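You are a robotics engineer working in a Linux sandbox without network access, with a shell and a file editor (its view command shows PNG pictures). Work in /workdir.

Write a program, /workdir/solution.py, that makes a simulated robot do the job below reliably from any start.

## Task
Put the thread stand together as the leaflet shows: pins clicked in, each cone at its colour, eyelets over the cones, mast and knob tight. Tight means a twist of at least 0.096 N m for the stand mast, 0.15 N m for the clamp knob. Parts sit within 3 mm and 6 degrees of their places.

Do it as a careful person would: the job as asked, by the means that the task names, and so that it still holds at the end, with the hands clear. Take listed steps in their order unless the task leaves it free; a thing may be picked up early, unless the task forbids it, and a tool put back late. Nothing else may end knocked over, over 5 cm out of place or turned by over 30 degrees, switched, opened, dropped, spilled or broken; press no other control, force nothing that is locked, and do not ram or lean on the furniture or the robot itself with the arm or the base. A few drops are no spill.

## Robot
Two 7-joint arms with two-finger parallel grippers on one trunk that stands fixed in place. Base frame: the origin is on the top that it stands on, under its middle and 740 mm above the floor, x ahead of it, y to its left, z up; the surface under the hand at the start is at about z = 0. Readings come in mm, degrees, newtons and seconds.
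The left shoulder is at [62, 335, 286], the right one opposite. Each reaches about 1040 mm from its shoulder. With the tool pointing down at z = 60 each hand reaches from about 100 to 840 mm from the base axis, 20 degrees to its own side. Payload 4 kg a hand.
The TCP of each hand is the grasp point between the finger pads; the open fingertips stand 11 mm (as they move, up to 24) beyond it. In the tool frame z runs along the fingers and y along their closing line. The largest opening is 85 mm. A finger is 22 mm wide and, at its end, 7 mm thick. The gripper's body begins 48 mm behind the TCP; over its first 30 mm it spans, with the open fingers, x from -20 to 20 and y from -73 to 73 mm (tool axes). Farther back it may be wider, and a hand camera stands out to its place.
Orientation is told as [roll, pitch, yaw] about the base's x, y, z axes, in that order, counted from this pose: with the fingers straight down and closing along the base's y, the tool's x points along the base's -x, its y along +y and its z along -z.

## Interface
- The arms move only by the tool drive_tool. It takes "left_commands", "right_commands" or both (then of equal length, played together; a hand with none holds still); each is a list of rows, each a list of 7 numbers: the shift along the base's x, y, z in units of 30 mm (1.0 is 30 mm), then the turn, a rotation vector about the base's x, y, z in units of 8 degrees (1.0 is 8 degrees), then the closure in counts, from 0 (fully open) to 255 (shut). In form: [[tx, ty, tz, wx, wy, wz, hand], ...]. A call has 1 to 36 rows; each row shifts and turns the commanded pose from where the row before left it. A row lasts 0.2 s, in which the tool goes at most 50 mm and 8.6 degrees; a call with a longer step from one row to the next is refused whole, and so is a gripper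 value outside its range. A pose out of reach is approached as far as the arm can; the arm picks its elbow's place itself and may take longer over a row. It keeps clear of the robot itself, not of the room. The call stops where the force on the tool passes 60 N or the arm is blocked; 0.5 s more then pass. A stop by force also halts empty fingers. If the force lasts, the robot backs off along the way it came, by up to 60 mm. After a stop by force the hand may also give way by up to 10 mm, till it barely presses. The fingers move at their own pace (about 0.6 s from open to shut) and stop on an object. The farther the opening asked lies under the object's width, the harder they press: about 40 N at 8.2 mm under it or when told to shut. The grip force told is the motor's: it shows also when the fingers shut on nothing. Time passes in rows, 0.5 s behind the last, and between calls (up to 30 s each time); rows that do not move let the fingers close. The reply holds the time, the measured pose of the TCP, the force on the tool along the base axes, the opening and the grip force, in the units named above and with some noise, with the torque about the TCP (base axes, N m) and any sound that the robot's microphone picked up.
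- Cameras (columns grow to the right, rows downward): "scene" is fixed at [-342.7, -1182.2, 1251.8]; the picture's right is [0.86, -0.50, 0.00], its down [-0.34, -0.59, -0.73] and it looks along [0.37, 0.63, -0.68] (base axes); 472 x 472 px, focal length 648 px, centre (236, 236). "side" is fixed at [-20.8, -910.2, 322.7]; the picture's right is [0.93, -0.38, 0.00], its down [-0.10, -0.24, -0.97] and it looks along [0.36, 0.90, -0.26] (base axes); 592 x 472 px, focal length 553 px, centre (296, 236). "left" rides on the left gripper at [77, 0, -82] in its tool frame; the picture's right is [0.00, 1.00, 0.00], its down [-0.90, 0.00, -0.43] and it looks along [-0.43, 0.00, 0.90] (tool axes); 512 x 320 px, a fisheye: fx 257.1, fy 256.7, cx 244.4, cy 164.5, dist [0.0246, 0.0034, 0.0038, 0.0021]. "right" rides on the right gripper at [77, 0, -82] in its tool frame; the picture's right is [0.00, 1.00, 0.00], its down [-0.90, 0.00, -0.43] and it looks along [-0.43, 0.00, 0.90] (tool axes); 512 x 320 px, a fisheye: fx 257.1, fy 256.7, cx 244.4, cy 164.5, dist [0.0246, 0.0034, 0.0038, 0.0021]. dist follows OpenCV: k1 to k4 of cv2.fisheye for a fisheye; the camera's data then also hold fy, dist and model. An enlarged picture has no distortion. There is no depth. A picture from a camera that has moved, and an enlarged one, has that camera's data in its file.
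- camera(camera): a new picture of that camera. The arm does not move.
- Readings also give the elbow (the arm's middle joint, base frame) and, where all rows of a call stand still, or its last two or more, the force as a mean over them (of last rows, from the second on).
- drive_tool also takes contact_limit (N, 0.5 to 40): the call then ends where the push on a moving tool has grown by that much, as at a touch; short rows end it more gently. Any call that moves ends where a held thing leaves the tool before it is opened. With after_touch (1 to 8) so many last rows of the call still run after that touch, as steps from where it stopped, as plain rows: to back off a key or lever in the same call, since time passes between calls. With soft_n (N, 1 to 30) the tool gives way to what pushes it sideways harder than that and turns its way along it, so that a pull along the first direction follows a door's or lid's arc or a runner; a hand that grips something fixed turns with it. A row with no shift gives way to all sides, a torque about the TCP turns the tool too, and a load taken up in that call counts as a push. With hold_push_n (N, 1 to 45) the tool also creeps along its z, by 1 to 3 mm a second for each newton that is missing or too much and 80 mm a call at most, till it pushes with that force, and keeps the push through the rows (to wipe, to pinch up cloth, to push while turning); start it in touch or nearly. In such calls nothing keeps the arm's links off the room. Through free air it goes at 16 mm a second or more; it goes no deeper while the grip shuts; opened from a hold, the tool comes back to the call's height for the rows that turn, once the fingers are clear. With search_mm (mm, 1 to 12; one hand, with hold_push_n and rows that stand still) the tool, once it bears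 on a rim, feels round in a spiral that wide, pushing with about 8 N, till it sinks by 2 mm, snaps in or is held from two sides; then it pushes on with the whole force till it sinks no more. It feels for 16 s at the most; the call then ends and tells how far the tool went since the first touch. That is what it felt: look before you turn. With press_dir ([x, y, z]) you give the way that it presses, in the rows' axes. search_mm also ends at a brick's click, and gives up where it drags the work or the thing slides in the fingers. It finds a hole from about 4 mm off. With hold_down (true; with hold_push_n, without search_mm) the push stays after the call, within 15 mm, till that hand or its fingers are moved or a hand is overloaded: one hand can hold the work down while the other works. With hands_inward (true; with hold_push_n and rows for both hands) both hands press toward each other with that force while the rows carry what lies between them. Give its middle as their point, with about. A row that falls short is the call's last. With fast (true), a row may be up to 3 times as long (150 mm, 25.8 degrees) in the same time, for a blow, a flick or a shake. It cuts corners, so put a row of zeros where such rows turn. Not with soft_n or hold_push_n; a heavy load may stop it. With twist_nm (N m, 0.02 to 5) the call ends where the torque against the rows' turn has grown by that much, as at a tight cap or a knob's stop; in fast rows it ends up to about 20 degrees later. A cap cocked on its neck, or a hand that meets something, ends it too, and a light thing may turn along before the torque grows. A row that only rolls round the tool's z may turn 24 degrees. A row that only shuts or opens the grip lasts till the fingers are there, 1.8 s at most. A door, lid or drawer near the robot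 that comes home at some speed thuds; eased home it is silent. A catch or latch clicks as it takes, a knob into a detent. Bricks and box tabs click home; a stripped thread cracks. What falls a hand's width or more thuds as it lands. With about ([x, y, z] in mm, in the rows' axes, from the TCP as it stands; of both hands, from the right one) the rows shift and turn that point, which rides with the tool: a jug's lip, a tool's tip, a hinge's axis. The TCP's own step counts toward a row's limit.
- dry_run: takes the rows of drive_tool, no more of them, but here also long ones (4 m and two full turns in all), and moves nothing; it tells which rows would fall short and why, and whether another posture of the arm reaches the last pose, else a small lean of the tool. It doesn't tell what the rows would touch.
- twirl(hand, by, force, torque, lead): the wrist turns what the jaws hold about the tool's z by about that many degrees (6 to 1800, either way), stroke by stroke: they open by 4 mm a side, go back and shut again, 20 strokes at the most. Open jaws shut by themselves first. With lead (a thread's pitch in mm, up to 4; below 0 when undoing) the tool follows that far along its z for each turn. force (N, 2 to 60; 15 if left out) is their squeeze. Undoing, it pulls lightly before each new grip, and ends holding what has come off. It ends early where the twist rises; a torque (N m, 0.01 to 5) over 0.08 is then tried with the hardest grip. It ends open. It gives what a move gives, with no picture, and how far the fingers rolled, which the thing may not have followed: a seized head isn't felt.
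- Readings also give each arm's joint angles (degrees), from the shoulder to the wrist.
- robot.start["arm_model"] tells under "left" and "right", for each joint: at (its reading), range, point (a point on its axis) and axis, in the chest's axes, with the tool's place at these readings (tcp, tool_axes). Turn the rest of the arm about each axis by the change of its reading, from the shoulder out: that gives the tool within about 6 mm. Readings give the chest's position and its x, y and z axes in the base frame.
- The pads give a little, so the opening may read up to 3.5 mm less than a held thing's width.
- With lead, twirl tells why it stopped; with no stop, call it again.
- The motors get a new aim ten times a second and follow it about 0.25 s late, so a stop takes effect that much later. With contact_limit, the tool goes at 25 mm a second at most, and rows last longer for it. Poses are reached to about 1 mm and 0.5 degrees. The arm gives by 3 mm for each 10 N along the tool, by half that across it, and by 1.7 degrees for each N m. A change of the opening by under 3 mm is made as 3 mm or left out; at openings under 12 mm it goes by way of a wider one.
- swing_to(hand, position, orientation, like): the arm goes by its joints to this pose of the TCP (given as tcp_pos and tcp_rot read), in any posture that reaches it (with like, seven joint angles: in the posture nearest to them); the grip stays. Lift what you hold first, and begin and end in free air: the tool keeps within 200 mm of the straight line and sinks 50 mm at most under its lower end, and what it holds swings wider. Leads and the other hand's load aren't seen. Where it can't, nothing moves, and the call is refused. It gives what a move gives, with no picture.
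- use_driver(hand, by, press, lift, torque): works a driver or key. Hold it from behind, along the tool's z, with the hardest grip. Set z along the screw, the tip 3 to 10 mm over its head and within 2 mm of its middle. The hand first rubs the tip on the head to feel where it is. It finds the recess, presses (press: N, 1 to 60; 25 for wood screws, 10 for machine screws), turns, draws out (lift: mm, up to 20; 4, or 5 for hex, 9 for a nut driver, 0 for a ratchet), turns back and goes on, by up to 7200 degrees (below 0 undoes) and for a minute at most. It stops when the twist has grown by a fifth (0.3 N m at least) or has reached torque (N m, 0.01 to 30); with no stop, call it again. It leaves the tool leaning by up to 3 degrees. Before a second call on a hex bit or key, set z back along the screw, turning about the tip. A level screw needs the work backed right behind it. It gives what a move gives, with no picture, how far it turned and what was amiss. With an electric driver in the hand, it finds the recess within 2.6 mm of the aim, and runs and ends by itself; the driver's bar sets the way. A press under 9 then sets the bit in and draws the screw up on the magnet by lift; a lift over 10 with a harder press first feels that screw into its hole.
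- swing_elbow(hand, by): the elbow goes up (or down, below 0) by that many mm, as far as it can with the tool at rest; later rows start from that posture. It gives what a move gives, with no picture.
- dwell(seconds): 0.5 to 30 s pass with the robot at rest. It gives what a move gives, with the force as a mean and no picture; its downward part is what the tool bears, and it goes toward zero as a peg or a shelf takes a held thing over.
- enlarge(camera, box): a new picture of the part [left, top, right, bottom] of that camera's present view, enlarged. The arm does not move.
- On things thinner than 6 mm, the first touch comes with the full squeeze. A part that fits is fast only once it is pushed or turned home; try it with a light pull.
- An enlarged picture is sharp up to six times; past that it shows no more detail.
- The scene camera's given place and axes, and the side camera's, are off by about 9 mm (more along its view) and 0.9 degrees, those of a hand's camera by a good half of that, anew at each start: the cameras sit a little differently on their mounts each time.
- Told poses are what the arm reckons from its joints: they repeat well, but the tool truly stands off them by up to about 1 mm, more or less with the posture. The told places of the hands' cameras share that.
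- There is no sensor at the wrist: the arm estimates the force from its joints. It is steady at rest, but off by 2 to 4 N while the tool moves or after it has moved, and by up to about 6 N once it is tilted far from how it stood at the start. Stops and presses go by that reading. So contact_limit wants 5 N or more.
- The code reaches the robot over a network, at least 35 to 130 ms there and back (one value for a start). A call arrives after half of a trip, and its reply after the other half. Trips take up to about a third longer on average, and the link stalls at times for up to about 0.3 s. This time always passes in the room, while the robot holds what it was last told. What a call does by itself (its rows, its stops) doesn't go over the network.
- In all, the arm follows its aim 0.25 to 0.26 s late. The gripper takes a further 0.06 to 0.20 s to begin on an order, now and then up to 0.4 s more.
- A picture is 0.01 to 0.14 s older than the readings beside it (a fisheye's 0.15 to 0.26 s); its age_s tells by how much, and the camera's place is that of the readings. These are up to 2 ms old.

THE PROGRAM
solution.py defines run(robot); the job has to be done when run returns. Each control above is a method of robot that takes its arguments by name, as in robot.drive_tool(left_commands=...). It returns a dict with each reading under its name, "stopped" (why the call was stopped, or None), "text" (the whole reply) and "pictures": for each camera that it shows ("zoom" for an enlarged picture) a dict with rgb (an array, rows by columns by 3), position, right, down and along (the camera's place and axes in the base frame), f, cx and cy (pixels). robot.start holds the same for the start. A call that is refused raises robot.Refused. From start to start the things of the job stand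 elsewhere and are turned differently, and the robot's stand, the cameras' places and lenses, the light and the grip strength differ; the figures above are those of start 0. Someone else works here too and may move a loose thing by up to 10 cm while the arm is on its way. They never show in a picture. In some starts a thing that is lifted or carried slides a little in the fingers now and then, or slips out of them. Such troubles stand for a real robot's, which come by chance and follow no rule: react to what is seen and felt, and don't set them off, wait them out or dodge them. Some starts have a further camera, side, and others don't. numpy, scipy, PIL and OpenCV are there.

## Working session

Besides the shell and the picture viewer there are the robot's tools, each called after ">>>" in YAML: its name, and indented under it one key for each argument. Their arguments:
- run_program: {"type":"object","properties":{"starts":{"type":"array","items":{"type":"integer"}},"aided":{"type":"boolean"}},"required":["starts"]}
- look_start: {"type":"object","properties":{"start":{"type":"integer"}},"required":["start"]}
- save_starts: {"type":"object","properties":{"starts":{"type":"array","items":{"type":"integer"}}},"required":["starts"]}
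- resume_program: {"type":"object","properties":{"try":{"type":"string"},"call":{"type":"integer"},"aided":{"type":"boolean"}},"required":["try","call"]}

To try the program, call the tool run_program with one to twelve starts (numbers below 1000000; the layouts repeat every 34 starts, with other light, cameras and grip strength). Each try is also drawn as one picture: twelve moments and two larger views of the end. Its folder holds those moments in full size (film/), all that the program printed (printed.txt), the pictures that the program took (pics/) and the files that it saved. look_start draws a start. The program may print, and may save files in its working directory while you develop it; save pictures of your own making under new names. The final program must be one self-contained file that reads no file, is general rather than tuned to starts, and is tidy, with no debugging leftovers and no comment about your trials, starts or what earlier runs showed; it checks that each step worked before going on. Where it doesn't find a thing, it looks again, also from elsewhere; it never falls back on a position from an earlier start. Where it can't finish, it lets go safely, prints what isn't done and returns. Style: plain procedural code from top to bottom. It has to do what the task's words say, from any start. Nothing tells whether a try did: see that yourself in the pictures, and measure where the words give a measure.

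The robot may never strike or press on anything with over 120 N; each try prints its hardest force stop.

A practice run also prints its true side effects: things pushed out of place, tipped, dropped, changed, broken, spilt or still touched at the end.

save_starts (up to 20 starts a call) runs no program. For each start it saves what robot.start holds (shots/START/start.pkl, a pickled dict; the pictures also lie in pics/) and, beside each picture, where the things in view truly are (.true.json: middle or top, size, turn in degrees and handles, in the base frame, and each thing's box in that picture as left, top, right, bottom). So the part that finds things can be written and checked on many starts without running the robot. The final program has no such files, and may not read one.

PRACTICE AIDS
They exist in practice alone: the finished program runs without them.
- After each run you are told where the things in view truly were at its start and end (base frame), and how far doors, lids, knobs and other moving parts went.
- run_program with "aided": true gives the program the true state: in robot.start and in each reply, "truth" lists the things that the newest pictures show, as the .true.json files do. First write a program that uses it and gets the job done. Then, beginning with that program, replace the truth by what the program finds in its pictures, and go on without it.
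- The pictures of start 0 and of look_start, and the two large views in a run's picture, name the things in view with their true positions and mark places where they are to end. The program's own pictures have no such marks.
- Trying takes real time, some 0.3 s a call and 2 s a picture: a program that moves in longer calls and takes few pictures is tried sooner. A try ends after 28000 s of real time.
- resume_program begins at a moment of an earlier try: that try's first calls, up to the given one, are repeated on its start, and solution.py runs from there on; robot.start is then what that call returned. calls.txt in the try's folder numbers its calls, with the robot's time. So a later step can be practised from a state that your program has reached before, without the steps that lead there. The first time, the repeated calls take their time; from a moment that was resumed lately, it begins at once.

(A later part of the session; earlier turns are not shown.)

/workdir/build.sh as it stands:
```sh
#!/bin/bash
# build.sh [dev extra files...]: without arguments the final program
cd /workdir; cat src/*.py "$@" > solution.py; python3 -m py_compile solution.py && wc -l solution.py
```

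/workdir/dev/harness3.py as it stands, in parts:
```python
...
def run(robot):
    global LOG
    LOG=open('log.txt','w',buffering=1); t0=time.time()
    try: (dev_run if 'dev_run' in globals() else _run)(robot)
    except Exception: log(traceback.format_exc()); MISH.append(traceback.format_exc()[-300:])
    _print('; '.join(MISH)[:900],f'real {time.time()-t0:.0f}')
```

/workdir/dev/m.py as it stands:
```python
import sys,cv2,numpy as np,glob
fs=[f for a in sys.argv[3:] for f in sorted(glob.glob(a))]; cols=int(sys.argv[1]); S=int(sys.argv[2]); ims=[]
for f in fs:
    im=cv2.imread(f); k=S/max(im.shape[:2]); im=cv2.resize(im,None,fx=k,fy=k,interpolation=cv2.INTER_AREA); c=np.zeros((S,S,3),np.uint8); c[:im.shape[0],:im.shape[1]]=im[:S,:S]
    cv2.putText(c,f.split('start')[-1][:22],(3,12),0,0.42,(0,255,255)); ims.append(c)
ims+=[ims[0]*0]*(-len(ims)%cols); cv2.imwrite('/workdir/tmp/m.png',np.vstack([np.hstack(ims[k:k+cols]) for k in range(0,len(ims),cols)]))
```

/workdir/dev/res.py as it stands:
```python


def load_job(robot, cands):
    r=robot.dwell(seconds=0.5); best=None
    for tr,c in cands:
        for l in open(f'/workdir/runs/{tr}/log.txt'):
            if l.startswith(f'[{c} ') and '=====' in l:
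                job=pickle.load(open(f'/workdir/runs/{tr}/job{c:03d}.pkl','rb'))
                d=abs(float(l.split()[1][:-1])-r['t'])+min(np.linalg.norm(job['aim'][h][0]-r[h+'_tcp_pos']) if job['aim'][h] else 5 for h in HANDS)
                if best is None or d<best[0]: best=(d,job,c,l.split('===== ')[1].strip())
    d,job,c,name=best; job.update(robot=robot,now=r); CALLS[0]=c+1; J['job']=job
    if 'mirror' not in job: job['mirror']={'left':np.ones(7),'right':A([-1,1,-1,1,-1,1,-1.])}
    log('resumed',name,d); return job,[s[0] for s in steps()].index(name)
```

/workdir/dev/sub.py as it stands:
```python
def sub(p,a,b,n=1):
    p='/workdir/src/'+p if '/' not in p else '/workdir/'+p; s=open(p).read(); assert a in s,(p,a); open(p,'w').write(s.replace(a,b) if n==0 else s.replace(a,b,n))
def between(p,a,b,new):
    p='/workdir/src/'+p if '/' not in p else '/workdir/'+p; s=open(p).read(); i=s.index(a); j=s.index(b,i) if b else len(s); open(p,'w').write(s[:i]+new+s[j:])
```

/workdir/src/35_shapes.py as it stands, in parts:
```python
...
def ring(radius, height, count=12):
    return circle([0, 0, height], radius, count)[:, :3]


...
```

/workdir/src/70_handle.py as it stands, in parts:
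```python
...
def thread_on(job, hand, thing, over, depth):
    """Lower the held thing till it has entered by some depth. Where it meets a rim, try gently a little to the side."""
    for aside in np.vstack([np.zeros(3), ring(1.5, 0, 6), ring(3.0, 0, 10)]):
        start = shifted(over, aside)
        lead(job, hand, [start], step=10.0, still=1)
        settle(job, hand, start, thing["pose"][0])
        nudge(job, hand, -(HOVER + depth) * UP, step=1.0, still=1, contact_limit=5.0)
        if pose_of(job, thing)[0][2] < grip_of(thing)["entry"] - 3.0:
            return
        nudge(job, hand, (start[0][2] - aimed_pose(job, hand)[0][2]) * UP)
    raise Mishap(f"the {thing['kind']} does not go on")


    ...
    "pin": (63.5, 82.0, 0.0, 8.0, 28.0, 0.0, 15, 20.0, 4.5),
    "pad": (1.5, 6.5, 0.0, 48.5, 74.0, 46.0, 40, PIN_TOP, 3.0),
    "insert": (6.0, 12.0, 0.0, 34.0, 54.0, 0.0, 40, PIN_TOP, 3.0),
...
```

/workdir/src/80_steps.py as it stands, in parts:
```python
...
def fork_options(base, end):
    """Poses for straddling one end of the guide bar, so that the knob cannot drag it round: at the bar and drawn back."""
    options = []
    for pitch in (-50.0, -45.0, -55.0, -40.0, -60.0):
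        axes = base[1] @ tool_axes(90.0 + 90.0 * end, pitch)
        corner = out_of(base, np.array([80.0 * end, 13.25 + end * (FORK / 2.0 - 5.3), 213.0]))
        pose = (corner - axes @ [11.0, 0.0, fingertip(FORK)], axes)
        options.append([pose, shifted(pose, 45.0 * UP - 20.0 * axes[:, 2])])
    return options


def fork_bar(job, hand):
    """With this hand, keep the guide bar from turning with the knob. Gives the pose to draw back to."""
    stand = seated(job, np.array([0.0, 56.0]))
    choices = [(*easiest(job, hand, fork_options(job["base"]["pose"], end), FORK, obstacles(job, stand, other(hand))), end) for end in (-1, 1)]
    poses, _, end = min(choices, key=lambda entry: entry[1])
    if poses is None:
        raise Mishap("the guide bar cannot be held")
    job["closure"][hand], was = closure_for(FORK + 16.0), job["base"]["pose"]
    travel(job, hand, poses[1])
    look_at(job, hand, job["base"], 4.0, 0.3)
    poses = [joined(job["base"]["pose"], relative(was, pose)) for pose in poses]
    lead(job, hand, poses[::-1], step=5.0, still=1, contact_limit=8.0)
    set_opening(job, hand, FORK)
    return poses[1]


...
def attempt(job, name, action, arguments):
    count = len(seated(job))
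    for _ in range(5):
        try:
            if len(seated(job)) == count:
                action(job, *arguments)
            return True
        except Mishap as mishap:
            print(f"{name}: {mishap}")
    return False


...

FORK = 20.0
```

```bash
cd /workdir && W=175 dev/L 023_start2 | grep -v -E "fit (base|ring)|  over|swing" | head -230
```

```text
[189 275] resumed the pad at the red mark 1.4397220387310012
[189 275] ===== the pad at the red mark
[189 275] PICK pad right [626.4 -295. 0. ] yaw,pitch [180. -0.]
[191 279] fit pad [625.4 -296.2 0. ] 0.0 d [-1. -1.1 0. ] share 1.00
[192 284] drive r [625.5 -296.2 20.8] [0.1 -0.2 -179.9] F[0.2 0.7 1.2] op 74.0/0.1 q[1, 52, -2, 79, 2, 48, -5] []
[193 284] fit pad [624.8 -296.4 0. ] 0.0 d [-0.6 -0.3 0. ] share 0.99
[194 285] drive r [625.6 -296.2 21.1] [0.1 -0.2 -179.8] F[0.2 0.7 1.2] op 74.0/0.1 q[1, 52, -2, 79, 2, 48, -5] []
[201 294] picked r [624.9 -296.3 124. ] [0.1 -0.2 179.7] F[-1.5 1.3 0.9] op 52.8/2.9 q[1, 44, -2, 75, 2, 60, -5] grip [-0.1 -0. 22.6]
[202 294] TRUE lifted pad off in tool [0.3 0.7 0.9] tilt 0
[207 302] over [320.2 200.9 131.1] release [320.3 200.9 60.6]
[208 302] TRUE over pad off in tool [-0.2 0.8 1.2] tilt 0
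[214 310] drive r [319.8 201.2 119.6] [0. 0. -119.7] F[-0.8 1.7 0.7] op 52.8/3.1 q[55, 49, -17, 68, 14, 64, -13] []
[215 310] TRUE threaded pad off in tool [0.5 1.1 0.5] tilt 0
[216 313] drive r [320.3 200.8 59.9] [0. 0. -119.7] F[-0.1 1.6 0.8] op 52.8/3.2 q[55, 53, -16, 71, 15, 57, -13] []
[217 314] drive r [320.3 200.9 60.2] [0. 0.1 -119.7] F[-0.1 1.6 0.7] op 52.8/3.6 q[55, 53, -16, 71, 15, 57, -13] []
[220 318] ===== the pad at the green mark
[220 318] PICK pad right [354.3 -182.1 0. ] yaw,pitch [-150. -0.]
[222 322] fit pad [353.8 -182.8 0. ] 0.0 d [-0.4 -0.7 0. ] share 0.91
[223 328] drive r [354.3 -182.6 21.5] [0. 0. -149.7] F[-0.5 1.4 1.8] op 74.4/0.1 q[22, 34, -5, 128, 10, 16, -6] []
[224 328] fit pad [353.7 -183. 0. ] 0.0 d [-0.1 -0.2 0. ] share 0.99
[225 329] drive r [354.5 -182.5 21.7] [0. 0.1 -149.7] F[-0.5 1.4 1.7] op 74.4/0.1 q[22, 34, -5, 128, 10, 16, -6] []
[232 338] picked r [353.6 -182.4 124.4] [0. 0.2 -149.7] F[-0.3 1.9 -0.5] op 51.6/4.7 q[17, 19, -10, 123, 5, 37, -2] grip [-0.4 0. 22.2]
[233 338] TRUE lifted pad off in tool [0.4 0.7 0.7] tilt 0
[238 344] over [320.8 120.9 130.7] release [320.8 120.9 60.2]
[239 344] TRUE over pad off in tool [0.4 0.6 1.1] tilt 0
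[241 348] drive r [320.3 120.8 118.4] [0.2 -0.3 -119.7] F[0.1 1.3 0.5] op 51.6/4.4 q[49, 40, -17, 85, 14, 55, -11] []
[242 348] TRUE threaded pad off in tool [0.1 0.9 0.7] tilt 0
[243 351] drive r [320.5 121.2 59.2] [0.2 -0.3 -119.7] F[0.3 2.2 0.2] op 51.6/3.8 q[50, 46, -16, 88, 15, 47, -12] []
[244 352] drive r [320.5 121.2 59.3] [0.2 -0.2 -119.7] F[0.1 2.2 0.3] op 51.6/4.0 q[50, 45, -16, 88, 15, 47, -12] []
[247 356] ===== the pad at the yellow mark
[247 356] PICK pad right [287.1 -438.1 0. ] yaw,pitch [150. -0.]
[249 363] fit pad [286.2 -438.7 0. ] 0.0 d [-1. -0.6 0. ] share 0.96
[250 368] drive r [286. -438.2 20.9] [0. -0.1 150. ] F[-1.5 1.8 1.3] op 74.0/0.0 q[-24, 31, 2, 143, -11, 5, 7] []
[251 368] fit pad [285.4 -438.9 0. ] 0.0 d [-0.8 -0.2 0. ] share 0.98
[252 369] drive r [285.5 -438.5 21. ] [0. 0. 150.] F[-1.7 1.9 0.5] op 74.0/0.1 q[-24, 31, 2, 143, -11, 5, 7] []
[259 378] picked r [285.3 -439.3 123.9] [-0.1 0.1 150. ] F[-1.4 1.5 0.6] op 53.2/2.2 q[-17, 10, 10, 136, -3, 32, 0] grip [-0.9 0. 21.9]
[260 378] TRUE lifted pad off in tool [0.5 -0.1 0.5] tilt 0
[265 386] over [321.3 41.4 130.4] release [321.3 41.5 60.9]
[266 386] TRUE over pad off in tool [0.8 0.3 0.8] tilt 1
[272 394] drive r [321.2 41.3 117.9] [0.1 -0.2 -119.8] F[-0.8 0.7 0.2] op 53.2/2.7 q[41, 34, -20, 100, 15, 48, -8] []
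[273 394] TRUE threaded pad off in tool [-0.3 0.4 0.5] tilt 1
[274 398] drive r [321.2 41.7 60.1] [0.1 -0.3 -119.8] F[-0.4 1.7 1.3] op 53.2/2.5 q[43, 40, -17, 102, 17, 40, -10] []
[275 398] drive r [321.4 41.7 60.3] [0.1 -0.2 -119.8] F[-0.3 1.6 1.3] op 53.2/2.3 q[43, 39, -17, 102, 17, 40, -10] []
[278 402] ===== the pad at the blue mark
[281 412] PICK pad left [290.9 -292.2 0. ] yaw,pitch [105. -0.]
[284 421] fit pad [291.8 -291.5 0. ] 0.0 d [0.9 0.7 0. ] share 0.92
[285 426] drive l [293.1 -292.3 21.9] [-0.2 0.2 104.9] F[-1.2 -1.9 0.5] op 74.4/0.2 q[62, 66, -18, 50, 18, 65, -3] []
[286 426] fit pad [291.6 -291.8 0. ] 0.0 d [-0.1 -0.3 0. ] share 0.97
[287 428] drive l [293. -292.4 22.1] [-0.2 0.2 104.9] F[-1.2 -2. 0.2] op 74.4/0.0 q[62, 66, -18, 50, 18, 65, -3] []
[294 436] picked l [291. -291.9 124.4] [-0.2 0.3 104.8] F[-0.3 -1.3 -1.6] op 51.2/4.4 q[63, 59, -19, 45, 17, 76, -2] grip [-0.6 0. 22.9]
[295 436] TRUE lifted pad off in tool [0.3 1.1 1. ] tilt 0
[300 441] over [322.8 -38.7 131.4] release [322.4 -38.8 60.9]
[301 441] TRUE over pad off in tool [0.5 1.4 0.9] tilt 0
[307 449] drive l [322. -38.8 119.3] [-0.3 0.1 120.1] F[0. 0.1 0.1] op 51.2/4.3 q[41, 33, -19, 100, 14, 48, -7] []
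[308 449] TRUE threaded pad off in tool [0.7 0.2 0.9] tilt 0
[309 451] drive l [322.8 -39. 105. ] [-0.3 0.1 120.2] F[-0.8 -0.6 -2.6] op 50.4/3.6 q[42, 35, -18, 101, 15, 46, -8] ['touch@5']
[310 452] drive l [322.3 -39.5 106.6] [-0.3 0.1 120.1] F[-0.6 -1.2 -0.7] op 50.8/4.6 q[42, 34, -18, 101, 15, 46, -8] []
[313 455] ===== the insert at the red mark
[314 462] PICK insert right [195.5 123.8 0. ] yaw,pitch [-105. -0.]
[316 467] fit insert [195.5 123.5 0. ] 0.0 d [0. -0.3 0. ] share 1.00
[317 473] drive r [195.4 124.4 28. ] [0.1 -0.1 -104.7] F[-1.5 2.4 0.9] op 54.0/0.1 q[60, 45, -20, 99, 24, 39, -18] []
[318 473] fit insert [195.6 123.3 0. ] 0.0 d [0.1 -0.2 0. ] share 0.98
[319 474] drive r [195.4 124.4 28.2] [0.1 -0.1 -104.7] F[-1.6 2.3 1. ] op 54.0/0.1 q[60, 45, -20, 99, 24, 39, -18] []
[323 480] picked r [196. 123.1 131.5] [0.1 -0.1 -104.7] F[-1.8 0.9 -0.1] op 33.5/27.3 q[56, 35, -25, 95, 18, 53, -14] grip [0.3 -0. 29.5]
[324 480] TRUE lifted insert off in tool [-0.3 -0. 0. ] tilt 0
[329 484] over [320. 200.9 138. ] release [320. 200.7 60.5]
[330 484] TRUE over insert off in tool [0.3 0.8 0.1] tilt 0
[336 492] drive r [320. 201.1 125.6] [-0.1 0. -119.5] F[-0.8 2.1 0.1] op 33.5/27.3 q[54, 49, -20, 68, 16, 65, -13] []
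[337 492] TRUE threaded insert off in tool [0.2 0.9 0.1] tilt 0
[338 496] drive r [319.7 201. 59.3] [-0.1 0. -119.5] F[-0.8 1.4 -0.6] op 33.5/27.0 q[53, 53, -19, 71, 18, 57, -15] []
[339 497] drive r [319.8 201.1 59.7] [-0.1 0. -119.5] F[-0.8 1.4 -0.6] op 33.5/26.2 q[53, 53, -19, 71, 18, 57, -15] []
[342 501] ===== the insert at the green mark
[342 501] PICK insert right [203.3 189.4 0. ] yaw,pitch [-105. -0.]
[344 503] fit insert [203.4 188.6 0. ] 0.0 d [0.2 -0.8 0. ] share 1.00
[345 509] drive r [203.7 188. 28. ] [0.2 0. -105.4] F[-0.7 0.6 0.7] op 53.6/0.1 q[62, 51, -20, 86, 22, 46, -17] []
[346 509] fit insert [200.9 191.2 0. ] 0.0 d [-2.5 2.6 0. ] share 0.04
[346 509] PRINT the insert at the green mark: the insert is not where it was
[355 526] PICK insert right [172.4 137.9 0. ] yaw,pitch [-105. -0.]
[357 530] fit insert [172.4 136.7 0. ] 0.0 d [0. -1.2 0. ] share 1.00
[358 536] drive r [172. 136.2 29. ] [0.3 0. -104.8] F[-1.2 1.2 0. ] op 54.3/0.0 q[66, 45, -16, 99, 19, 38, -17] []
[359 536] fit insert [172.5 136.6 0. ] 0.0 d [0. -0.1 0. ] share 0.98
[360 537] drive r [172. 136.2 29. ] [0.3 0. -104.8] F[-1.2 1.2 0. ] op 54.3/0.0 q[66, 45, -16, 99, 19, 38, -17] []
[364 543] picked r [172.3 136.3 131.4] [0.2 0. -104.8] F[-2. 1.8 -1. ] op 34.1/26.8 q[63, 35, -20, 94, 14, 52, -14] grip [-0.2 -0. 29.1]
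[365 543] TRUE lifted insert off in tool [0. 0.6 -0.7] tilt 0
[370 547] over [319.9 121.3 137.6] release [320.2 121.2 60.1]
[371 547] TRUE over insert off in tool [-0.1 0.2 0. ] tilt 0
[375 554] drive r [320.2 120.7 126. ] [0.2 0.2 -119.6] F[0.1 2.1 -0.1] op 34.1/26.7 q[50, 39, -15, 86, 12, 55, -9] []
[376 554] TRUE threaded insert off in tool [-0.6 0. -0.1] tilt 0
[377 557] drive r [319.8 120.7 60. ] [0.2 0.2 -119.6] F[-0.6 1.1 0.7] op 34.1/26.6 q[51, 45, -13, 89, 13, 46, -10] []
[378 558] drive r [319.9 120.6 60. ] [0.2 0.2 -119.6] F[-0.8 1. 0.6] op 34.1/26.2 q[51, 45, -14, 89, 13, 46, -10] []
[381 562] ===== the insert at the yellow mark
[381 562] PICK insert right [153.3 278.2 0. ] yaw,pitch [165. -10.]
[383 566] fit insert [153.3 277.1 0. ] 0.0 d [-0. -1.1 0. ] share 1.00
[384 571] drive r [156.4 275.6 30.6] [0.1 -10. 165. ] F[-0.9 0. 2. ] op 53.6/0.0 q[74, 57, -1, 67, -10, 55, -84] []
[385 571] fit insert [152.1 277.3 0. ] 0.0 d [-1.2 0.1 0. ] share 0.85
[386 572] drive r [155.7 276.1 30.9] [0.1 -10. 165. ] F[-1. -0.2 2. ] op 53.6/0.1 q[75, 57, -1, 67, -10, 55, -85] []
[393 580] picked r [167.1 273.2 132.4] [0.1 -10. 165. ] F[-1.1 1.9 0.4] op 33.1/26.5 q[74, 49, -1, 62, -9, 67, -86] grip [1.7 -0. 30.9]
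[394 580] TRUE lifted insert off in tool [1.8 0.7 0.4] tilt 0
[399 586] over [323. 44.2 139.2] release [322.7 44.3 59.7]
[400 586] TRUE over insert off in tool [0.3 0.8 -0.7] tilt 0
[406 594] drive r [323.4 44.5 127.2] [0.1 -9.8 -120.1] F[-1.3 2.1 0.8] op 33.1/26.6 q[46, 39, -15, 88, 10, 64, -4] []
[407 594] TRUE threaded insert off in tool [0.7 -0. -0.6] tilt 0
[408 598] drive r [322.8 43.9 59.3] [0.2 -10.1 -120.1] F[-2.1 -1.3 4.9] op 33.1/26.9 q[46, 45, -13, 91, 12, 55, -6] []
[409 599] drive r [322.8 44. 59.4] [0.2 -10.1 -120.1] F[-2.1 -1.3 5.2] op 33.1/26.6 q[46, 45, -13, 91, 12, 55, -6] []
[412 603] ===== the insert at the blue mark
[413 605] PICK insert right [279.6 296. 0. ] yaw,pitch [-135. -0.]
[415 608] fit insert [279.7 295.2 0. ] 0.0 d [0. -0.8 0. ] share 1.00
[416 613] drive r [280. 294. 29.4] [-0.2 0. -134.7] F[0. 1.3 0.8] op 53.6/0.2 q[66, 64, -9, 51, 9, 65, -29] []
[417 613] fit insert [279. 294.4 0. ] 0.0 d [-0.7 -0.8 0. ] share 0.80
[418 614] drive r [279.3 293.2 29.6] [-0.3 0. -134.7] F[0. 0.9 0.3] op 53.6/0.1 q[66, 64, -9, 51, 9, 64, -29] []
[425 623] picked r [278.5 294.2 132. ] [-0.3 0. -134.7] F[-1.2 1.6 -0.3] op 33.5/27.7 q[67, 57, -9, 45, 8, 77, -29] grip [0.7 -0. 29.6]
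[426 623] TRUE lifted insert off in tool [0.2 1.3 0.4] tilt 0
[431 629] over [320.5 -40.2 138.1] release [320.4 -39.8 60.6]
[432 629] TRUE over insert off in tool [0.1 0.3 0. ] tilt 0
[435 634] drive r [320.1 -40.6 126.3] [0.2 0.2 -134.7] F[-0.9 0.5 0.8] op 33.5/26.8 q[39, 25, -11, 112, 7, 42, -10] []
[436 634] TRUE threaded insert off in tool [0.3 0.3 -0.3] tilt 0
[437 638] drive r [320.5 -40.8 61.5] [0.2 0.2 -134.7] F[-1.5 1. 4.1] op 33.5/26.4 q[41, 33, -9, 116, 10, 31, -12] []
[438 638] drive r [320.4 -40.9 61.6] [0.2 0.2 -134.7] F[-1.5 1.1 1.8] op 33.5/26.8 q[41, 33, -9, 116, 10, 31, -12] []
[441 642] ===== the red cone
[444 650] PICK red cone left [365.3 536.7 0. ] yaw,pitch [-150. -0.]
[446 652] fit cone [366. 536.6 0. ] 0.0 d [0.7 -0.2 0. ] share 0.96
[447 658] drive l [364.9 536.6 96.9] [0. 0.2 -150.1] F[-1.1 -0.9 -0.1] op 63.6/0.1 q[-30, 26, 5, 118, -4, 35, 8] []
[448 658] fit cone [365.7 536.5 0. ] 0.0 d [-0.3 -0. 0. ] share 0.91
[449 659] drive l [365.1 536.7 97.1] [0. 0.2 -150.1] F[-1. -0.5 0. ] op 63.6/0.0 q[-30, 26, 5, 118, -4, 35, 8] []
[456 668] picked l [364.9 536.4 200.9] [-0.1 0.2 -150.1] F[0. -1.2 -2.2] op 42.8/26.5 q[-28, 15, 6, 110, -2, 54, 6] grip [-0.7 -0. 98.2]
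[457 668] TRUE lifted red cone off in tool [0.3 0.5 -0.3] tilt 0
[459 672] over [321.4 201.5 206.7] release [321.4 201.5 127.2]
[460 672] TRUE over red cone off in tool [-0.1 0.1 0.4] tilt 0
[465 679] drive l [322.1 201.3 195.1] [0.1 0.1 150.2] F[0.1 -0.9 -0.4] op 42.8/26.3 q[6, 7, -21, 122, 3, 50, 0] []
[466 679] TRUE threaded red cone off in tool [-0.4 0.7 -0.1] tilt 0
[467 683] drive l [322. 201.2 127. ] [0. 0.2 150.2] F[-1.2 -1.5 3.2] op 42.8/27.6 q[10, 16, -19, 129, 8, 35, -5] []
[468 684] drive l [322. 201.1 127.3] [0. 0.2 150.2] F[-1.3 -1.7 3.3] op 42.8/27.2 q[10, 16, -19, 129, 8, 35, -5] []
[471 688] ===== the green cone
[471 688] PICK green cone left [365.6 307.8 0. ] yaw,pitch [180. -0.]
[473 690] fit cone [366.5 308.2 0. ] 0.0 d [0.9 0.4 0. ] share 0.92
[474 695] drive l [367.4 308.4 97.2] [0.3 -0.2 -179.9] F[0. -1.7 0.8] op 64.0/0.0 q[-2, 21, -7, 128, 4, 30, -8] []
[475 695] fit cone [366.6 308.5 0. ] 0.0 d [0. 0.3 0. ] share 0.88
[476 696] drive l [367.6 308.4 97.4] [0.3 -0.2 -179.9] F[-0.2 -1.9 0.8] op 64.0/0.0 q[-2, 21, -7, 128, 4, 30, -8] []
[483 705] picked l [366.6 308.2 201.2] [0.3 -0.1 -179.9] F[-0.7 -1.7 -2. ] op 42.8/26.8 q[-4, 8, -8, 119, 1, 52, -5] grip [0.4 -0. 98.2]
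[484 705] TRUE lifted green cone off in tool [-0.7 -0.3 0. ] tilt 0
[486 708] over [321.9 122.3 206.7] release [321.9 122.3 127.2]
[487 708] TRUE over green cone off in tool [-0.2 0.4 -0.4] tilt 0
[493 717] drive l [321.7 122.4 194.6] [0.3 0. 135.2] F[-0.4 -1.8 -1.6] op 42.8/26.3 q[16, 13, -25, 115, 6, 52, 0] []
[494 717] TRUE threaded green cone off in tool [-0.4 0.3 0.4] tilt 0
[495 720] drive l [321.7 122.1 127.3] [0.3 0. 135.2] F[-1.8 -2. 3.4] op 42.8/27.2 q[20, 21, -22, 121, 12, 39, -6] []
[496 721] drive l [321.7 122.1 127.5] [0.3 0. 135.2] F[-2.1 -2. 3.6] op 42.8/26.7 q[20, 21, -22, 121, 12, 39, -6] []
[499 725] ===== the yellow cone
[499 725] PICK yellow cone left [162.1 435.6 0. ] yaw,pitch [-135. -15.]
[501 730] fit cone [162.9 435.8 0. ] 0.0 d [0.8 0.3 0. ] share 0.92
[502 735] drive l [166. 438.9 99.6] [-0.2 -15.4 -134.9] F[-1.1 -2.4 -0.2] op 64.0/0.1 q[-33, 16, 15, 142, -5, 37, 7] []
[503 735] fit cone [162.5 435.8 0. ] 0.0 d [-0.4 0. 0. ] share 0.90
[504 736] drive l [166.1 438.9 99.8] [-0.2 -15.4 -134.9] F[-0.9 -2.4 -0.3] op 64.0/0.2 q[-33, 16, 15, 142, -5, 37, 7] []
[511 745] picked l [177.8 451.7 199.7] [-0.3 -15.4 -134.9] F[-0.1 -2. -3. ] op 42.4/26.5 q[-30, 1, 15, 129, 0, 63, 1] grip [22.6 0. 97.3]
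[512 745] TRUE lifted yellow cone off in tool [-1.2 0.3 0.2] tilt 0
[514 752] over [324.7 38.7 208.3] release [324.7 38.7 128.8]
[515 752] TRUE over yellow cone off in tool [-0.7 0.6 -0.4] tilt 0
[517 757] drive l [325.1 38.7 196.4] [0. -15.3 135.5] F[0.6 -0.9 -1.4] op 42.4/26.6 q[31, 31, -24, 90, 10, 75, -13] []
[518 757] TRUE threaded yellow cone off in tool [-1.3 0.7 -0.1] tilt 0
[519 761] drive l [324.6 38.8 128.3] [-0.1 -15.3 135.5] F[0.7 -2.2 0.7] op 42.4/26.6 q[32, 36, -23, 95, 12, 65, -15] []
[520 761] drive l [324.6 38.8 128.3] [-0.1 -15.4 135.6] F[0.5 -2.2 0.7] op 42.4/26.8 q[32, 36, -23, 95, 12, 65, -15] []
[523 765] ===== the blue cone
[523 765] PICK blue cone left [475.9 304.5 0. ] yaw,pitch [180. -0.]
[525 768] fit cone [476.6 304.7 0. ] 0.0 d [0.7 0.2 0. ] share 0.90
[526 774] drive l [475.3 304.7 97.2] [0.1 0.1 179.9] F[-1. -1.3 -0.6] op 63.6/0.0 q[-2, 31, -8, 109, 6, 40, -9] []
[527 774] fit cone [476.9 304.8 0. ] 0.0 d [0.3 0.1 0. ] share 0.90
[528 775] drive l [475.5 304.7 97.5] [0.1 0.1 179.9] F[-1.1 -1.1 -0.6] op 63.6/0.0 q[-2, 31, -8, 109, 6, 40, -9] []
[535 784] picked l [477. 304.5 199.6] [0.2 0.2 179.9] F[-1.3 -1.5 -2.7] op 42.8/26.1 q[-3, 21, -9, 101, 4, 57, -7] grip [-0.8 -0. 97.6]
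[536 784] TRUE lifted blue cone off in tool [-0.4 0.3 -0. ] tilt 0
[538 788] over [321.9 -38.5 206.1] release [321.9 -38.5 126.6]
[539 788] TRUE over blue cone off in tool [-0.4 0.5 -0.4] tilt 0
[545 797] drive l [321.4 -38.3 194.1] [0. 0.1 120.2] F[-0.3 -0.3 -0.7] op 42.8/26.7 q[35, 28, -28, 94, 15, 60, -8] []
[546 797] TRUE threaded blue cone off in tool [-0.3 1. 0.5] tilt 0
[547 801] drive l [321.5 -38.9 126.7] [0. 0.1 120.2] F[-0.3 -1.1 0.4] op 42.8/26.4 q[37, 34, -25, 100, 18, 50, -11] ['touch@15']
[548 802] drive l [321.5 -38.9 126.7] [0. 0.1 120.2] F[-0.3 -1.3 0.2] op 42.8/26.7 q[37, 34, -25, 100, 18, 50, -11] []
[551 805] ===== the mast
[552 811] PICK mast right [495.9 -304. 6. ] yaw,pitch [180. -0.]
[554 813] fit mast [495.1 -304.5 6. ] -89.9 d [-0.8 -0.5 0. ] share 0.73
[555 819] drive r [494.7 -304. 187.6] [0. 0. 179.9] F[0. 0.3 -0.2] op 36.0/0.1 q[7, 24, 6, 99, -3, 56, 0] []
[556 819] fit mast [495. -304.9 6. ] -89.9 d [-0.1 -0.4 0. ] share 0.90
[557 820] drive r [494.7 -304. 187.6] [0.1 0. 179.9] F[0. 0.4 -0.2] op 36.0/0.1 q[7, 24, 6, 99, -3, 56, 0] []
[564 829] picked r [495.2 -304.7 289.6] [0. 0. 179.9] F[-0.7 0.7 -0.7] op 16.0/26.9 q[7, 18, 6, 87, -2, 74, -1] grip [-0. 0. 181.5]
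[570 836] over [376.4 81.2 219. ] release [376.4 81.2 201.5]
[577 843] drive r [376.3 81.1 208.5] [0. 0.1 -119.8] F[0.4 1.9 -1.1] op 16.0/26.5 q[44, 33, -13, 79, 8, 67, 1] []
[579 845] drive r [376.8 80.7 207. ] [0.1 0.1 -119.8] F[0.2 1.8 0.1] op 16.0/26.6 q[44, 33, -13, 79, 8, 67, 1] ['touch@6']
[580 907] twirl r [377. 80.6 204.5] [0.1 -0.6 59.9] F[-0.7 -0.1 -0.3] op 24.8/0.1 q[72, 35, 35, 81, -21, 68, -155] ['fingers rolled: 900.0', 'strokes: 6']
[581 959] twirl r [376.9 80.8 202.9] [-0.3 -0.5 114.6] F[-0.7 2.5 0.1] op 24.8/0.0 q[67, 34, 26, 81, -16, 67, -104] ['fingers rolled: 532.0', 'strokes: 5', 'stopped: the twist
[582 960] drive r [376.9 80.8 202.9] [-0.2 -0.5 114.6] F[-0.7 2.4 0. ] op 24.8/0.1 q[67, 34, 26, 81, -16, 67, -104] []
[585 964] ===== the guide bar
[586 968] PICK bar left [496.1 111. 0. ] yaw,pitch [-176.9 -0. ]
[588 973] fit bar [496.2 111.2 0. ] -86.8 d [0.1 0.2 0. ] share 0.99
[589 979] drive l [471.9 110.2 24.9] [0. 0. -177.2] F[-0.9 -1.3 0.6] op 35.6/0.0 q[23, 43, -7, 102, 8, 35, -38] []
[590 979] fit bar [496.2 111.3 0. ] -86.8 d [-0. 0.1 0. ] share 0.94
[591 980] drive l [472.1 110.1 25.2] [0.1 0.1 -177.2] F[-0.8 -1.3 0.6] op 35.6/0.1 q[23, 43, -7, 102, 8, 35, -38] []
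[598 989] picked l [472. 109.5 128.1] [0.1 0. -176.8] F[-1.1 -2.6 -1.5] op 14.0/26.9 q[21, 33, -10, 97, 7, 50, -37] grip [25.1 -0. 25.8]
[599 989] TRUE lifted bar off in tool [-1.4 1.2 0.3] tilt 0
[604 994] over [353.2 82.3 271.3] release [353.2 82.3 245.8]
[605 994] TRUE over bar off in tool [-0.9 0.8 -0. ] tilt 0
[607 997] drive l [353.4 82.2 267.8] [0. 0.2 179.8] F[-1.5 -1.9 0.4] op 14.0/26.7 q[28, 13, -15, 99, 4, 67, -44] ['touch@6']
[608 997] TRUE threaded bar off in tool [-1.8 0. -0. ] tilt 0
[615 1004] drive l [353.8 83.1 268.1] [0. 0.3 179.8] F[-0.4 -1.5 -0.4] op 14.0/26.7 q[27, 13, -15, 99, 4, 67, -43] ['touch@7']
[616 1004] TRUE threaded bar off in tool [-1.3 0.9 0.3] tilt 0
[623 1012] drive l [352.4 84.1 268.3] [0.4 0. 179.8] F[-2.4 -1.6 0.6] op 14.0/26.2 q[27, 13, -15, 99, 3, 67, -43] ['touch@8']
[624 1012] TRUE threaded bar off in tool [-1.8 0.8 0.5] tilt 0
[631 1021] drive l [352.6 81.4 259.9] [-0.3 -0.1 179.2] F[-1.5 -1.2 -1.2] op 14.0/26.6 q[28, 14, -15, 99, 4, 66, -43] []
[632 1021] TRUE threaded bar off in tool [-0.9 0.3 0.1] tilt 0
[633 1023] drive l [352.6 81.1 246.2] [-0.3 0.1 179.2] F[1.8 -1. 3.3] op 14.0/27.3 q[28, 14, -15, 101, 4, 64, -44] []
[634 1024] drive l [352.5 81.3 246.3] [-0.3 0. 179.2] F[3.8 -2.6 -0.7] op 14.0/26.6 q[28, 14, -15, 101, 4, 64, -44] []
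[637 1027] ===== the knob
[640 1034] PICK knob right [398.3 -384.9 0. ] yaw,pitch [165. -0.]
[642 1036] fit knob [397.6 -385.3 0. ] 0.0 d [-0.7 -0.5 0. ] share 0.61
[643 1041] drive r [398.3 -384.7 26.7] [0.1 -0.2 164.8] F[-0.7 2.2 1.4] op 48.0/0.1 q[-9, 34, 0, 126, 0, 19, -5] []
[644 1041] fit knob [396.7 -385.6 0. ] 0.0 d [-0.9 -0.3 0. ] share 0.72
[645 1042] drive r [397.5 -385.6 26.9] [0.1 -0.2 164.7] F[-0.8 2.4 1.5] op 48.0/0.0 q[-9, 34, 0, 126, 0, 19, -5] []
[652 1051] picked r [396.4 -385.6 129.4] [0. -0.1 164.8] F[0.8 1.8 -0.3] op 26.0/27.1 q[-9, 19, 0, 120, 0, 39, -5] grip [0.8 -0. 27.8]
[658 1060] over [375.9 79.8 273.3] release [375.9 79.8 257.8]
[665 1067] drive r [375.8 78.8 265.7] [0.2 0. -120.3] F[-0.3 2. 0. ] op 26.0/26.8 q[38, 32, -23, 72, 12, 77, -2] []
[667 1069] drive r [376.1 79.6 264.4] [0.2 0. -120.3] F[-0.2 1.8 0.9] op 26.0/27.1 q[38, 32, -23, 73, 12, 77, -2] ['touch@5']
[670 1077] drive l [330.3 169.1 239.6] [0. -39.8 -89.9] F[-2.7 -2.5 -1.8] op 36.0/0.1 q[-4, 7, 4, 128, -47, 61, -51] []
[672 1141] twirl r [377. 80.1 262.7] [0.8 -0.1 59.5] F[-1.2 1.5 0.1] op 39.3/0.0 q[67, 31, 27, 74, -15, 77, -160] ['fingers rolled: 900.0', 'strokes: 6']
[673 1200] twirl r [377.2 80.8 262.4] [-0.1 -0.5 39.6] F[-0.1 1.4 -0.1] op 38.7/0.1 q[75, 33, 41, 75, -22, 78, -175] ['fingers rolled: 740.0', 'strokes: 5']
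[674 1262] twirl r [377. 80.7 261.7] [0.1 -0.1 110.1] F[-0.6 0.9 0.4] op 39.6/0.0 q[62, 31, 18, 74, -10, 76, -114] ['fingers rolled: 502.0', 'strokes: 6', 'stopped: the twist 
[677 1266] drive r [377. 80.7 261.7] [0.1 -0.1 110.1] F[-0.6 0.9 0.3] op 39.6/0.1 q[62, 31, 18, 74, -10, 76, -114] []
```

View /workdir/runs/023_start2/film.png

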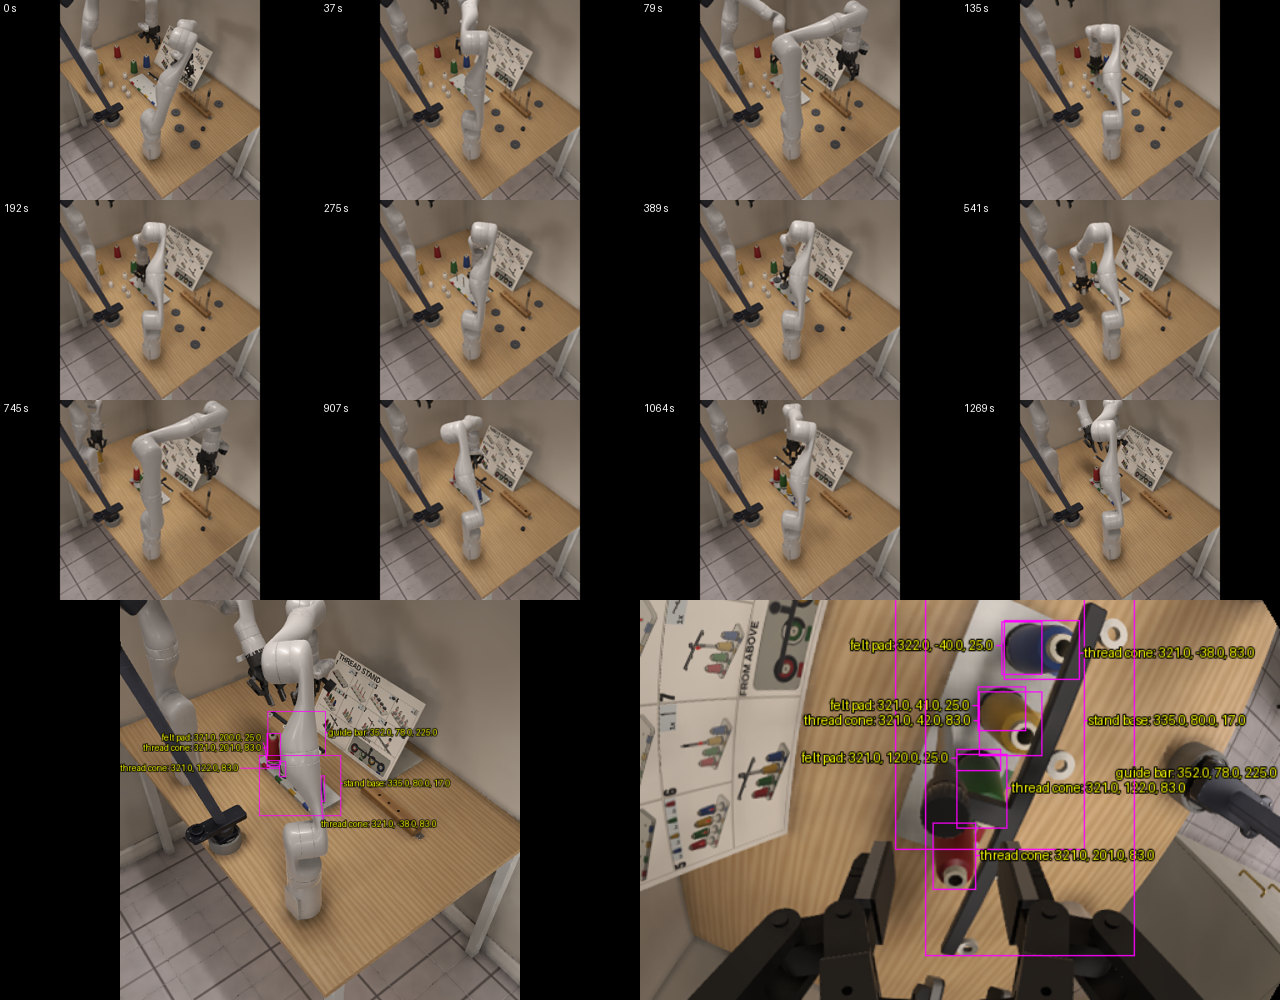

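```bash
cd /workdir
W=175 dev/L 023_start2 | tail -22; ls runs/023_start2 | tail -22; ls runs/023_start2/film; ls runs/023_start2/pics | tail -5
```

```text
[632 1021] TRUE threaded bar off in tool [-0.9 0.3 0.1] tilt 0
[633 1023] drive l [352.6 81.1 246.2] [-0.3 0.1 179.2] F[1.8 -1. 3.3] op 14.0/27.3 q[28, 14, -15, 101, 4, 64, -44] []
[634 1024] drive l [352.5 81.3 246.3] [-0.3 0. 179.2] F[3.8 -2.6 -0.7] op 14.0/26.6 q[28, 14, -15, 101, 4, 64, -44] []
[637 1027] ===== the knob
[639 1030] swing r [395.1 -389. 430. ] [0.1 0. 170.1] F[-0.5 1.5 0. ] op 32.0/0.0 q[-5, 3, 5, 80, 0, 96, 0] []
[640 1034] PICK knob right [398.3 -384.9 0. ] yaw,pitch [165. -0.]
[642 1036] fit knob [397.6 -385.3 0. ] 0.0 d [-0.7 -0.5 0. ] share 0.61
[643 1041] drive r [398.3 -384.7 26.7] [0.1 -0.2 164.8] F[-0.7 2.2 1.4] op 48.0/0.1 q[-9, 34, 0, 126, 0, 19, -5] []
[644 1041] fit knob [396.7 -385.6 0. ] 0.0 d [-0.9 -0.3 0. ] share 0.72
[645 1042] drive r [397.5 -385.6 26.9] [0.1 -0.2 164.7] F[-0.8 2.4 1.5] op 48.0/0.0 q[-9, 34, 0, 126, 0, 19, -5] []
[652 1051] picked r [396.4 -385.6 129.4] [0. -0.1 164.8] F[0.8 1.8 -0.3] op 26.0/27.1 q[-9, 19, 0, 120, 0, 39, -5] grip [0.8 -0. 27.8]
[655 1057] fit base [320.7 80.8 0. ] -89.8 d [-0.5 -0.1 0. ] share 0.99
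[657 1059] fit ring [376.3 80.4 242. ] 0.0 d [-0.4 -0.6 0. ] share 0.95
[658 1060] over [375.9 79.8 273.3] release [375.9 79.8 257.8]
[665 1067] drive r [375.8 78.8 265.7] [0.2 0. -120.3] F[-0.3 2. 0. ] op 26.0/26.8 q[38, 32, -23, 72, 12, 77, -2] []
[667 1069] drive r [376.1 79.6 264.4] [0.2 0. -120.3] F[-0.2 1.8 0.9] op 26.0/27.1 q[38, 32, -23, 73, 12, 77, -2] ['touch@5']
[669 1073] fit base [322.5 81.9 0. ] -89.7 d [1.8 1.1 0. ] share 0.88
[670 1077] drive l [330.3 169.1 239.6] [0. -39.8 -89.9] F[-2.7 -2.5 -1.8] op 36.0/0.1 q[-4, 7, 4, 128, -47, 61, -51] []
[672 1141] twirl r [377. 80.1 262.7] [0.8 -0.1 59.5] F[-1.2 1.5 0.1] op 39.3/0.0 q[67, 31, 27, 74, -15, 77, -160] ['fingers rolled: 900.0', 'strokes: 6']
[673 1200] twirl r [377.2 80.8 262.4] [-0.1 -0.5 39.6] F[-0.1 1.4 -0.1] op 38.7/0.1 q[75, 33, 41, 75, -22, 78, -175] ['fingers rolled: 740.0', 'strokes: 5']
[674 1262] twirl r [377. 80.7 261.7] [0.1 -0.1 110.1] F[-0.6 0.9 0.4] op 39.6/0.0 q[62, 31, 18, 74, -10, 76, -114] ['fingers rolled: 502.0', 'strokes: 6', 'stopped: the twist 
[677 1266] drive r [377. 80.7 261.7] [0.1 -0.1 110.1] F[-0.6 0.9 0.3] op 39.6/0.1 q[62, 31, 18, 74, -10, 76, -114] []
o599_held.jpg
o601_base.jpg
o603_ring.jpg
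o605_held.jpg
o608_held.jpg
o616_held.jpg
o624_held.jpg
o632_held.jpg
o637_left.jpg
o642_knob.jpg
o644_knob.jpg
o653_held.jpg
o655_base.jpg
o657_ring.jpg
o659_held.jpg
o666_held.jpg
o669_base.jpg
o680_left.jpg
pics
printed.txt
solution.py
view353.pkl
00_0s.png
01_37s.png
02_79s.png
03_135s.png
04_192s.png
05_275s.png
06_389s.png
07_541s.png
08_745s.png
09_907s.png
10_1064s.png
11_1269s.png
721_zoom.png
724_zoom.json
724_zoom.png
737_zoom.json
737_zoom.png
```

```bash
cd /workdir && python3 dev/m.py 3 480 runs/023_start2/{o637_left,o655_base,o657_ring,o666_held,o669_base,o680_left}.jpg
```

```text
(no output)
```

View /workdir/tmp/m.png

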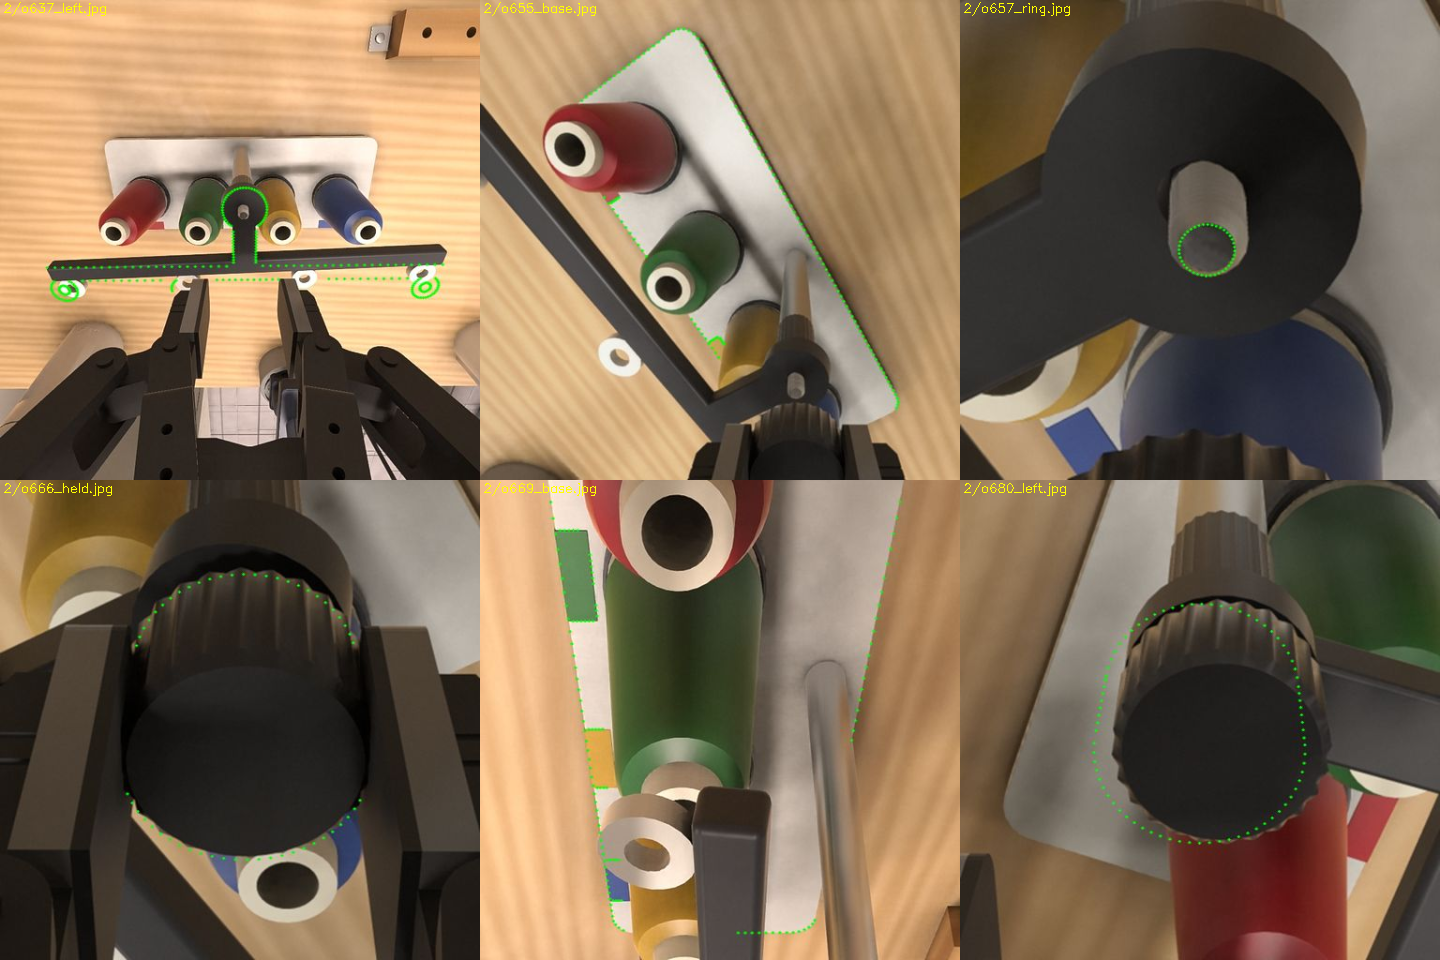

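```bash
cd /workdir && python3 - <<'E'
import sys; sys.path.insert(0,'dev')
from sub import *
sub('70_handle.py','"pad": (1.5, 6.5, 0.0, 48.5, 74.0, 46.0, 40','"pad": (1.5, 6.5, 0.0, 53.5, 74.0, 52.2, 40')
sub('80_steps.py','13.25 + end * (FORK / 2.0 - 5.3)','13.35')
sub('80_steps.py','FORK = 20.0','FORK = 12.8')
sub('80_steps.py','FORK + 16.0','FORK + 24.0',0)
sub('80_steps.py','for _ in range(5):\n        try','for _ in range(3):\n        try')
sub('70_handle.py','ring(1.5, 0, 6), ring(3.0, 0, 10)','ring(1.5, 0, 6), ring(3.0, 0, 8)')
sub('dev/harness3.py',"    _print('; '.join(MISH)[:900]","    _print('; '.join(MISH)[:600]")
E
./build.sh dev/harness3.py
```

```text
1370 solution.py
```

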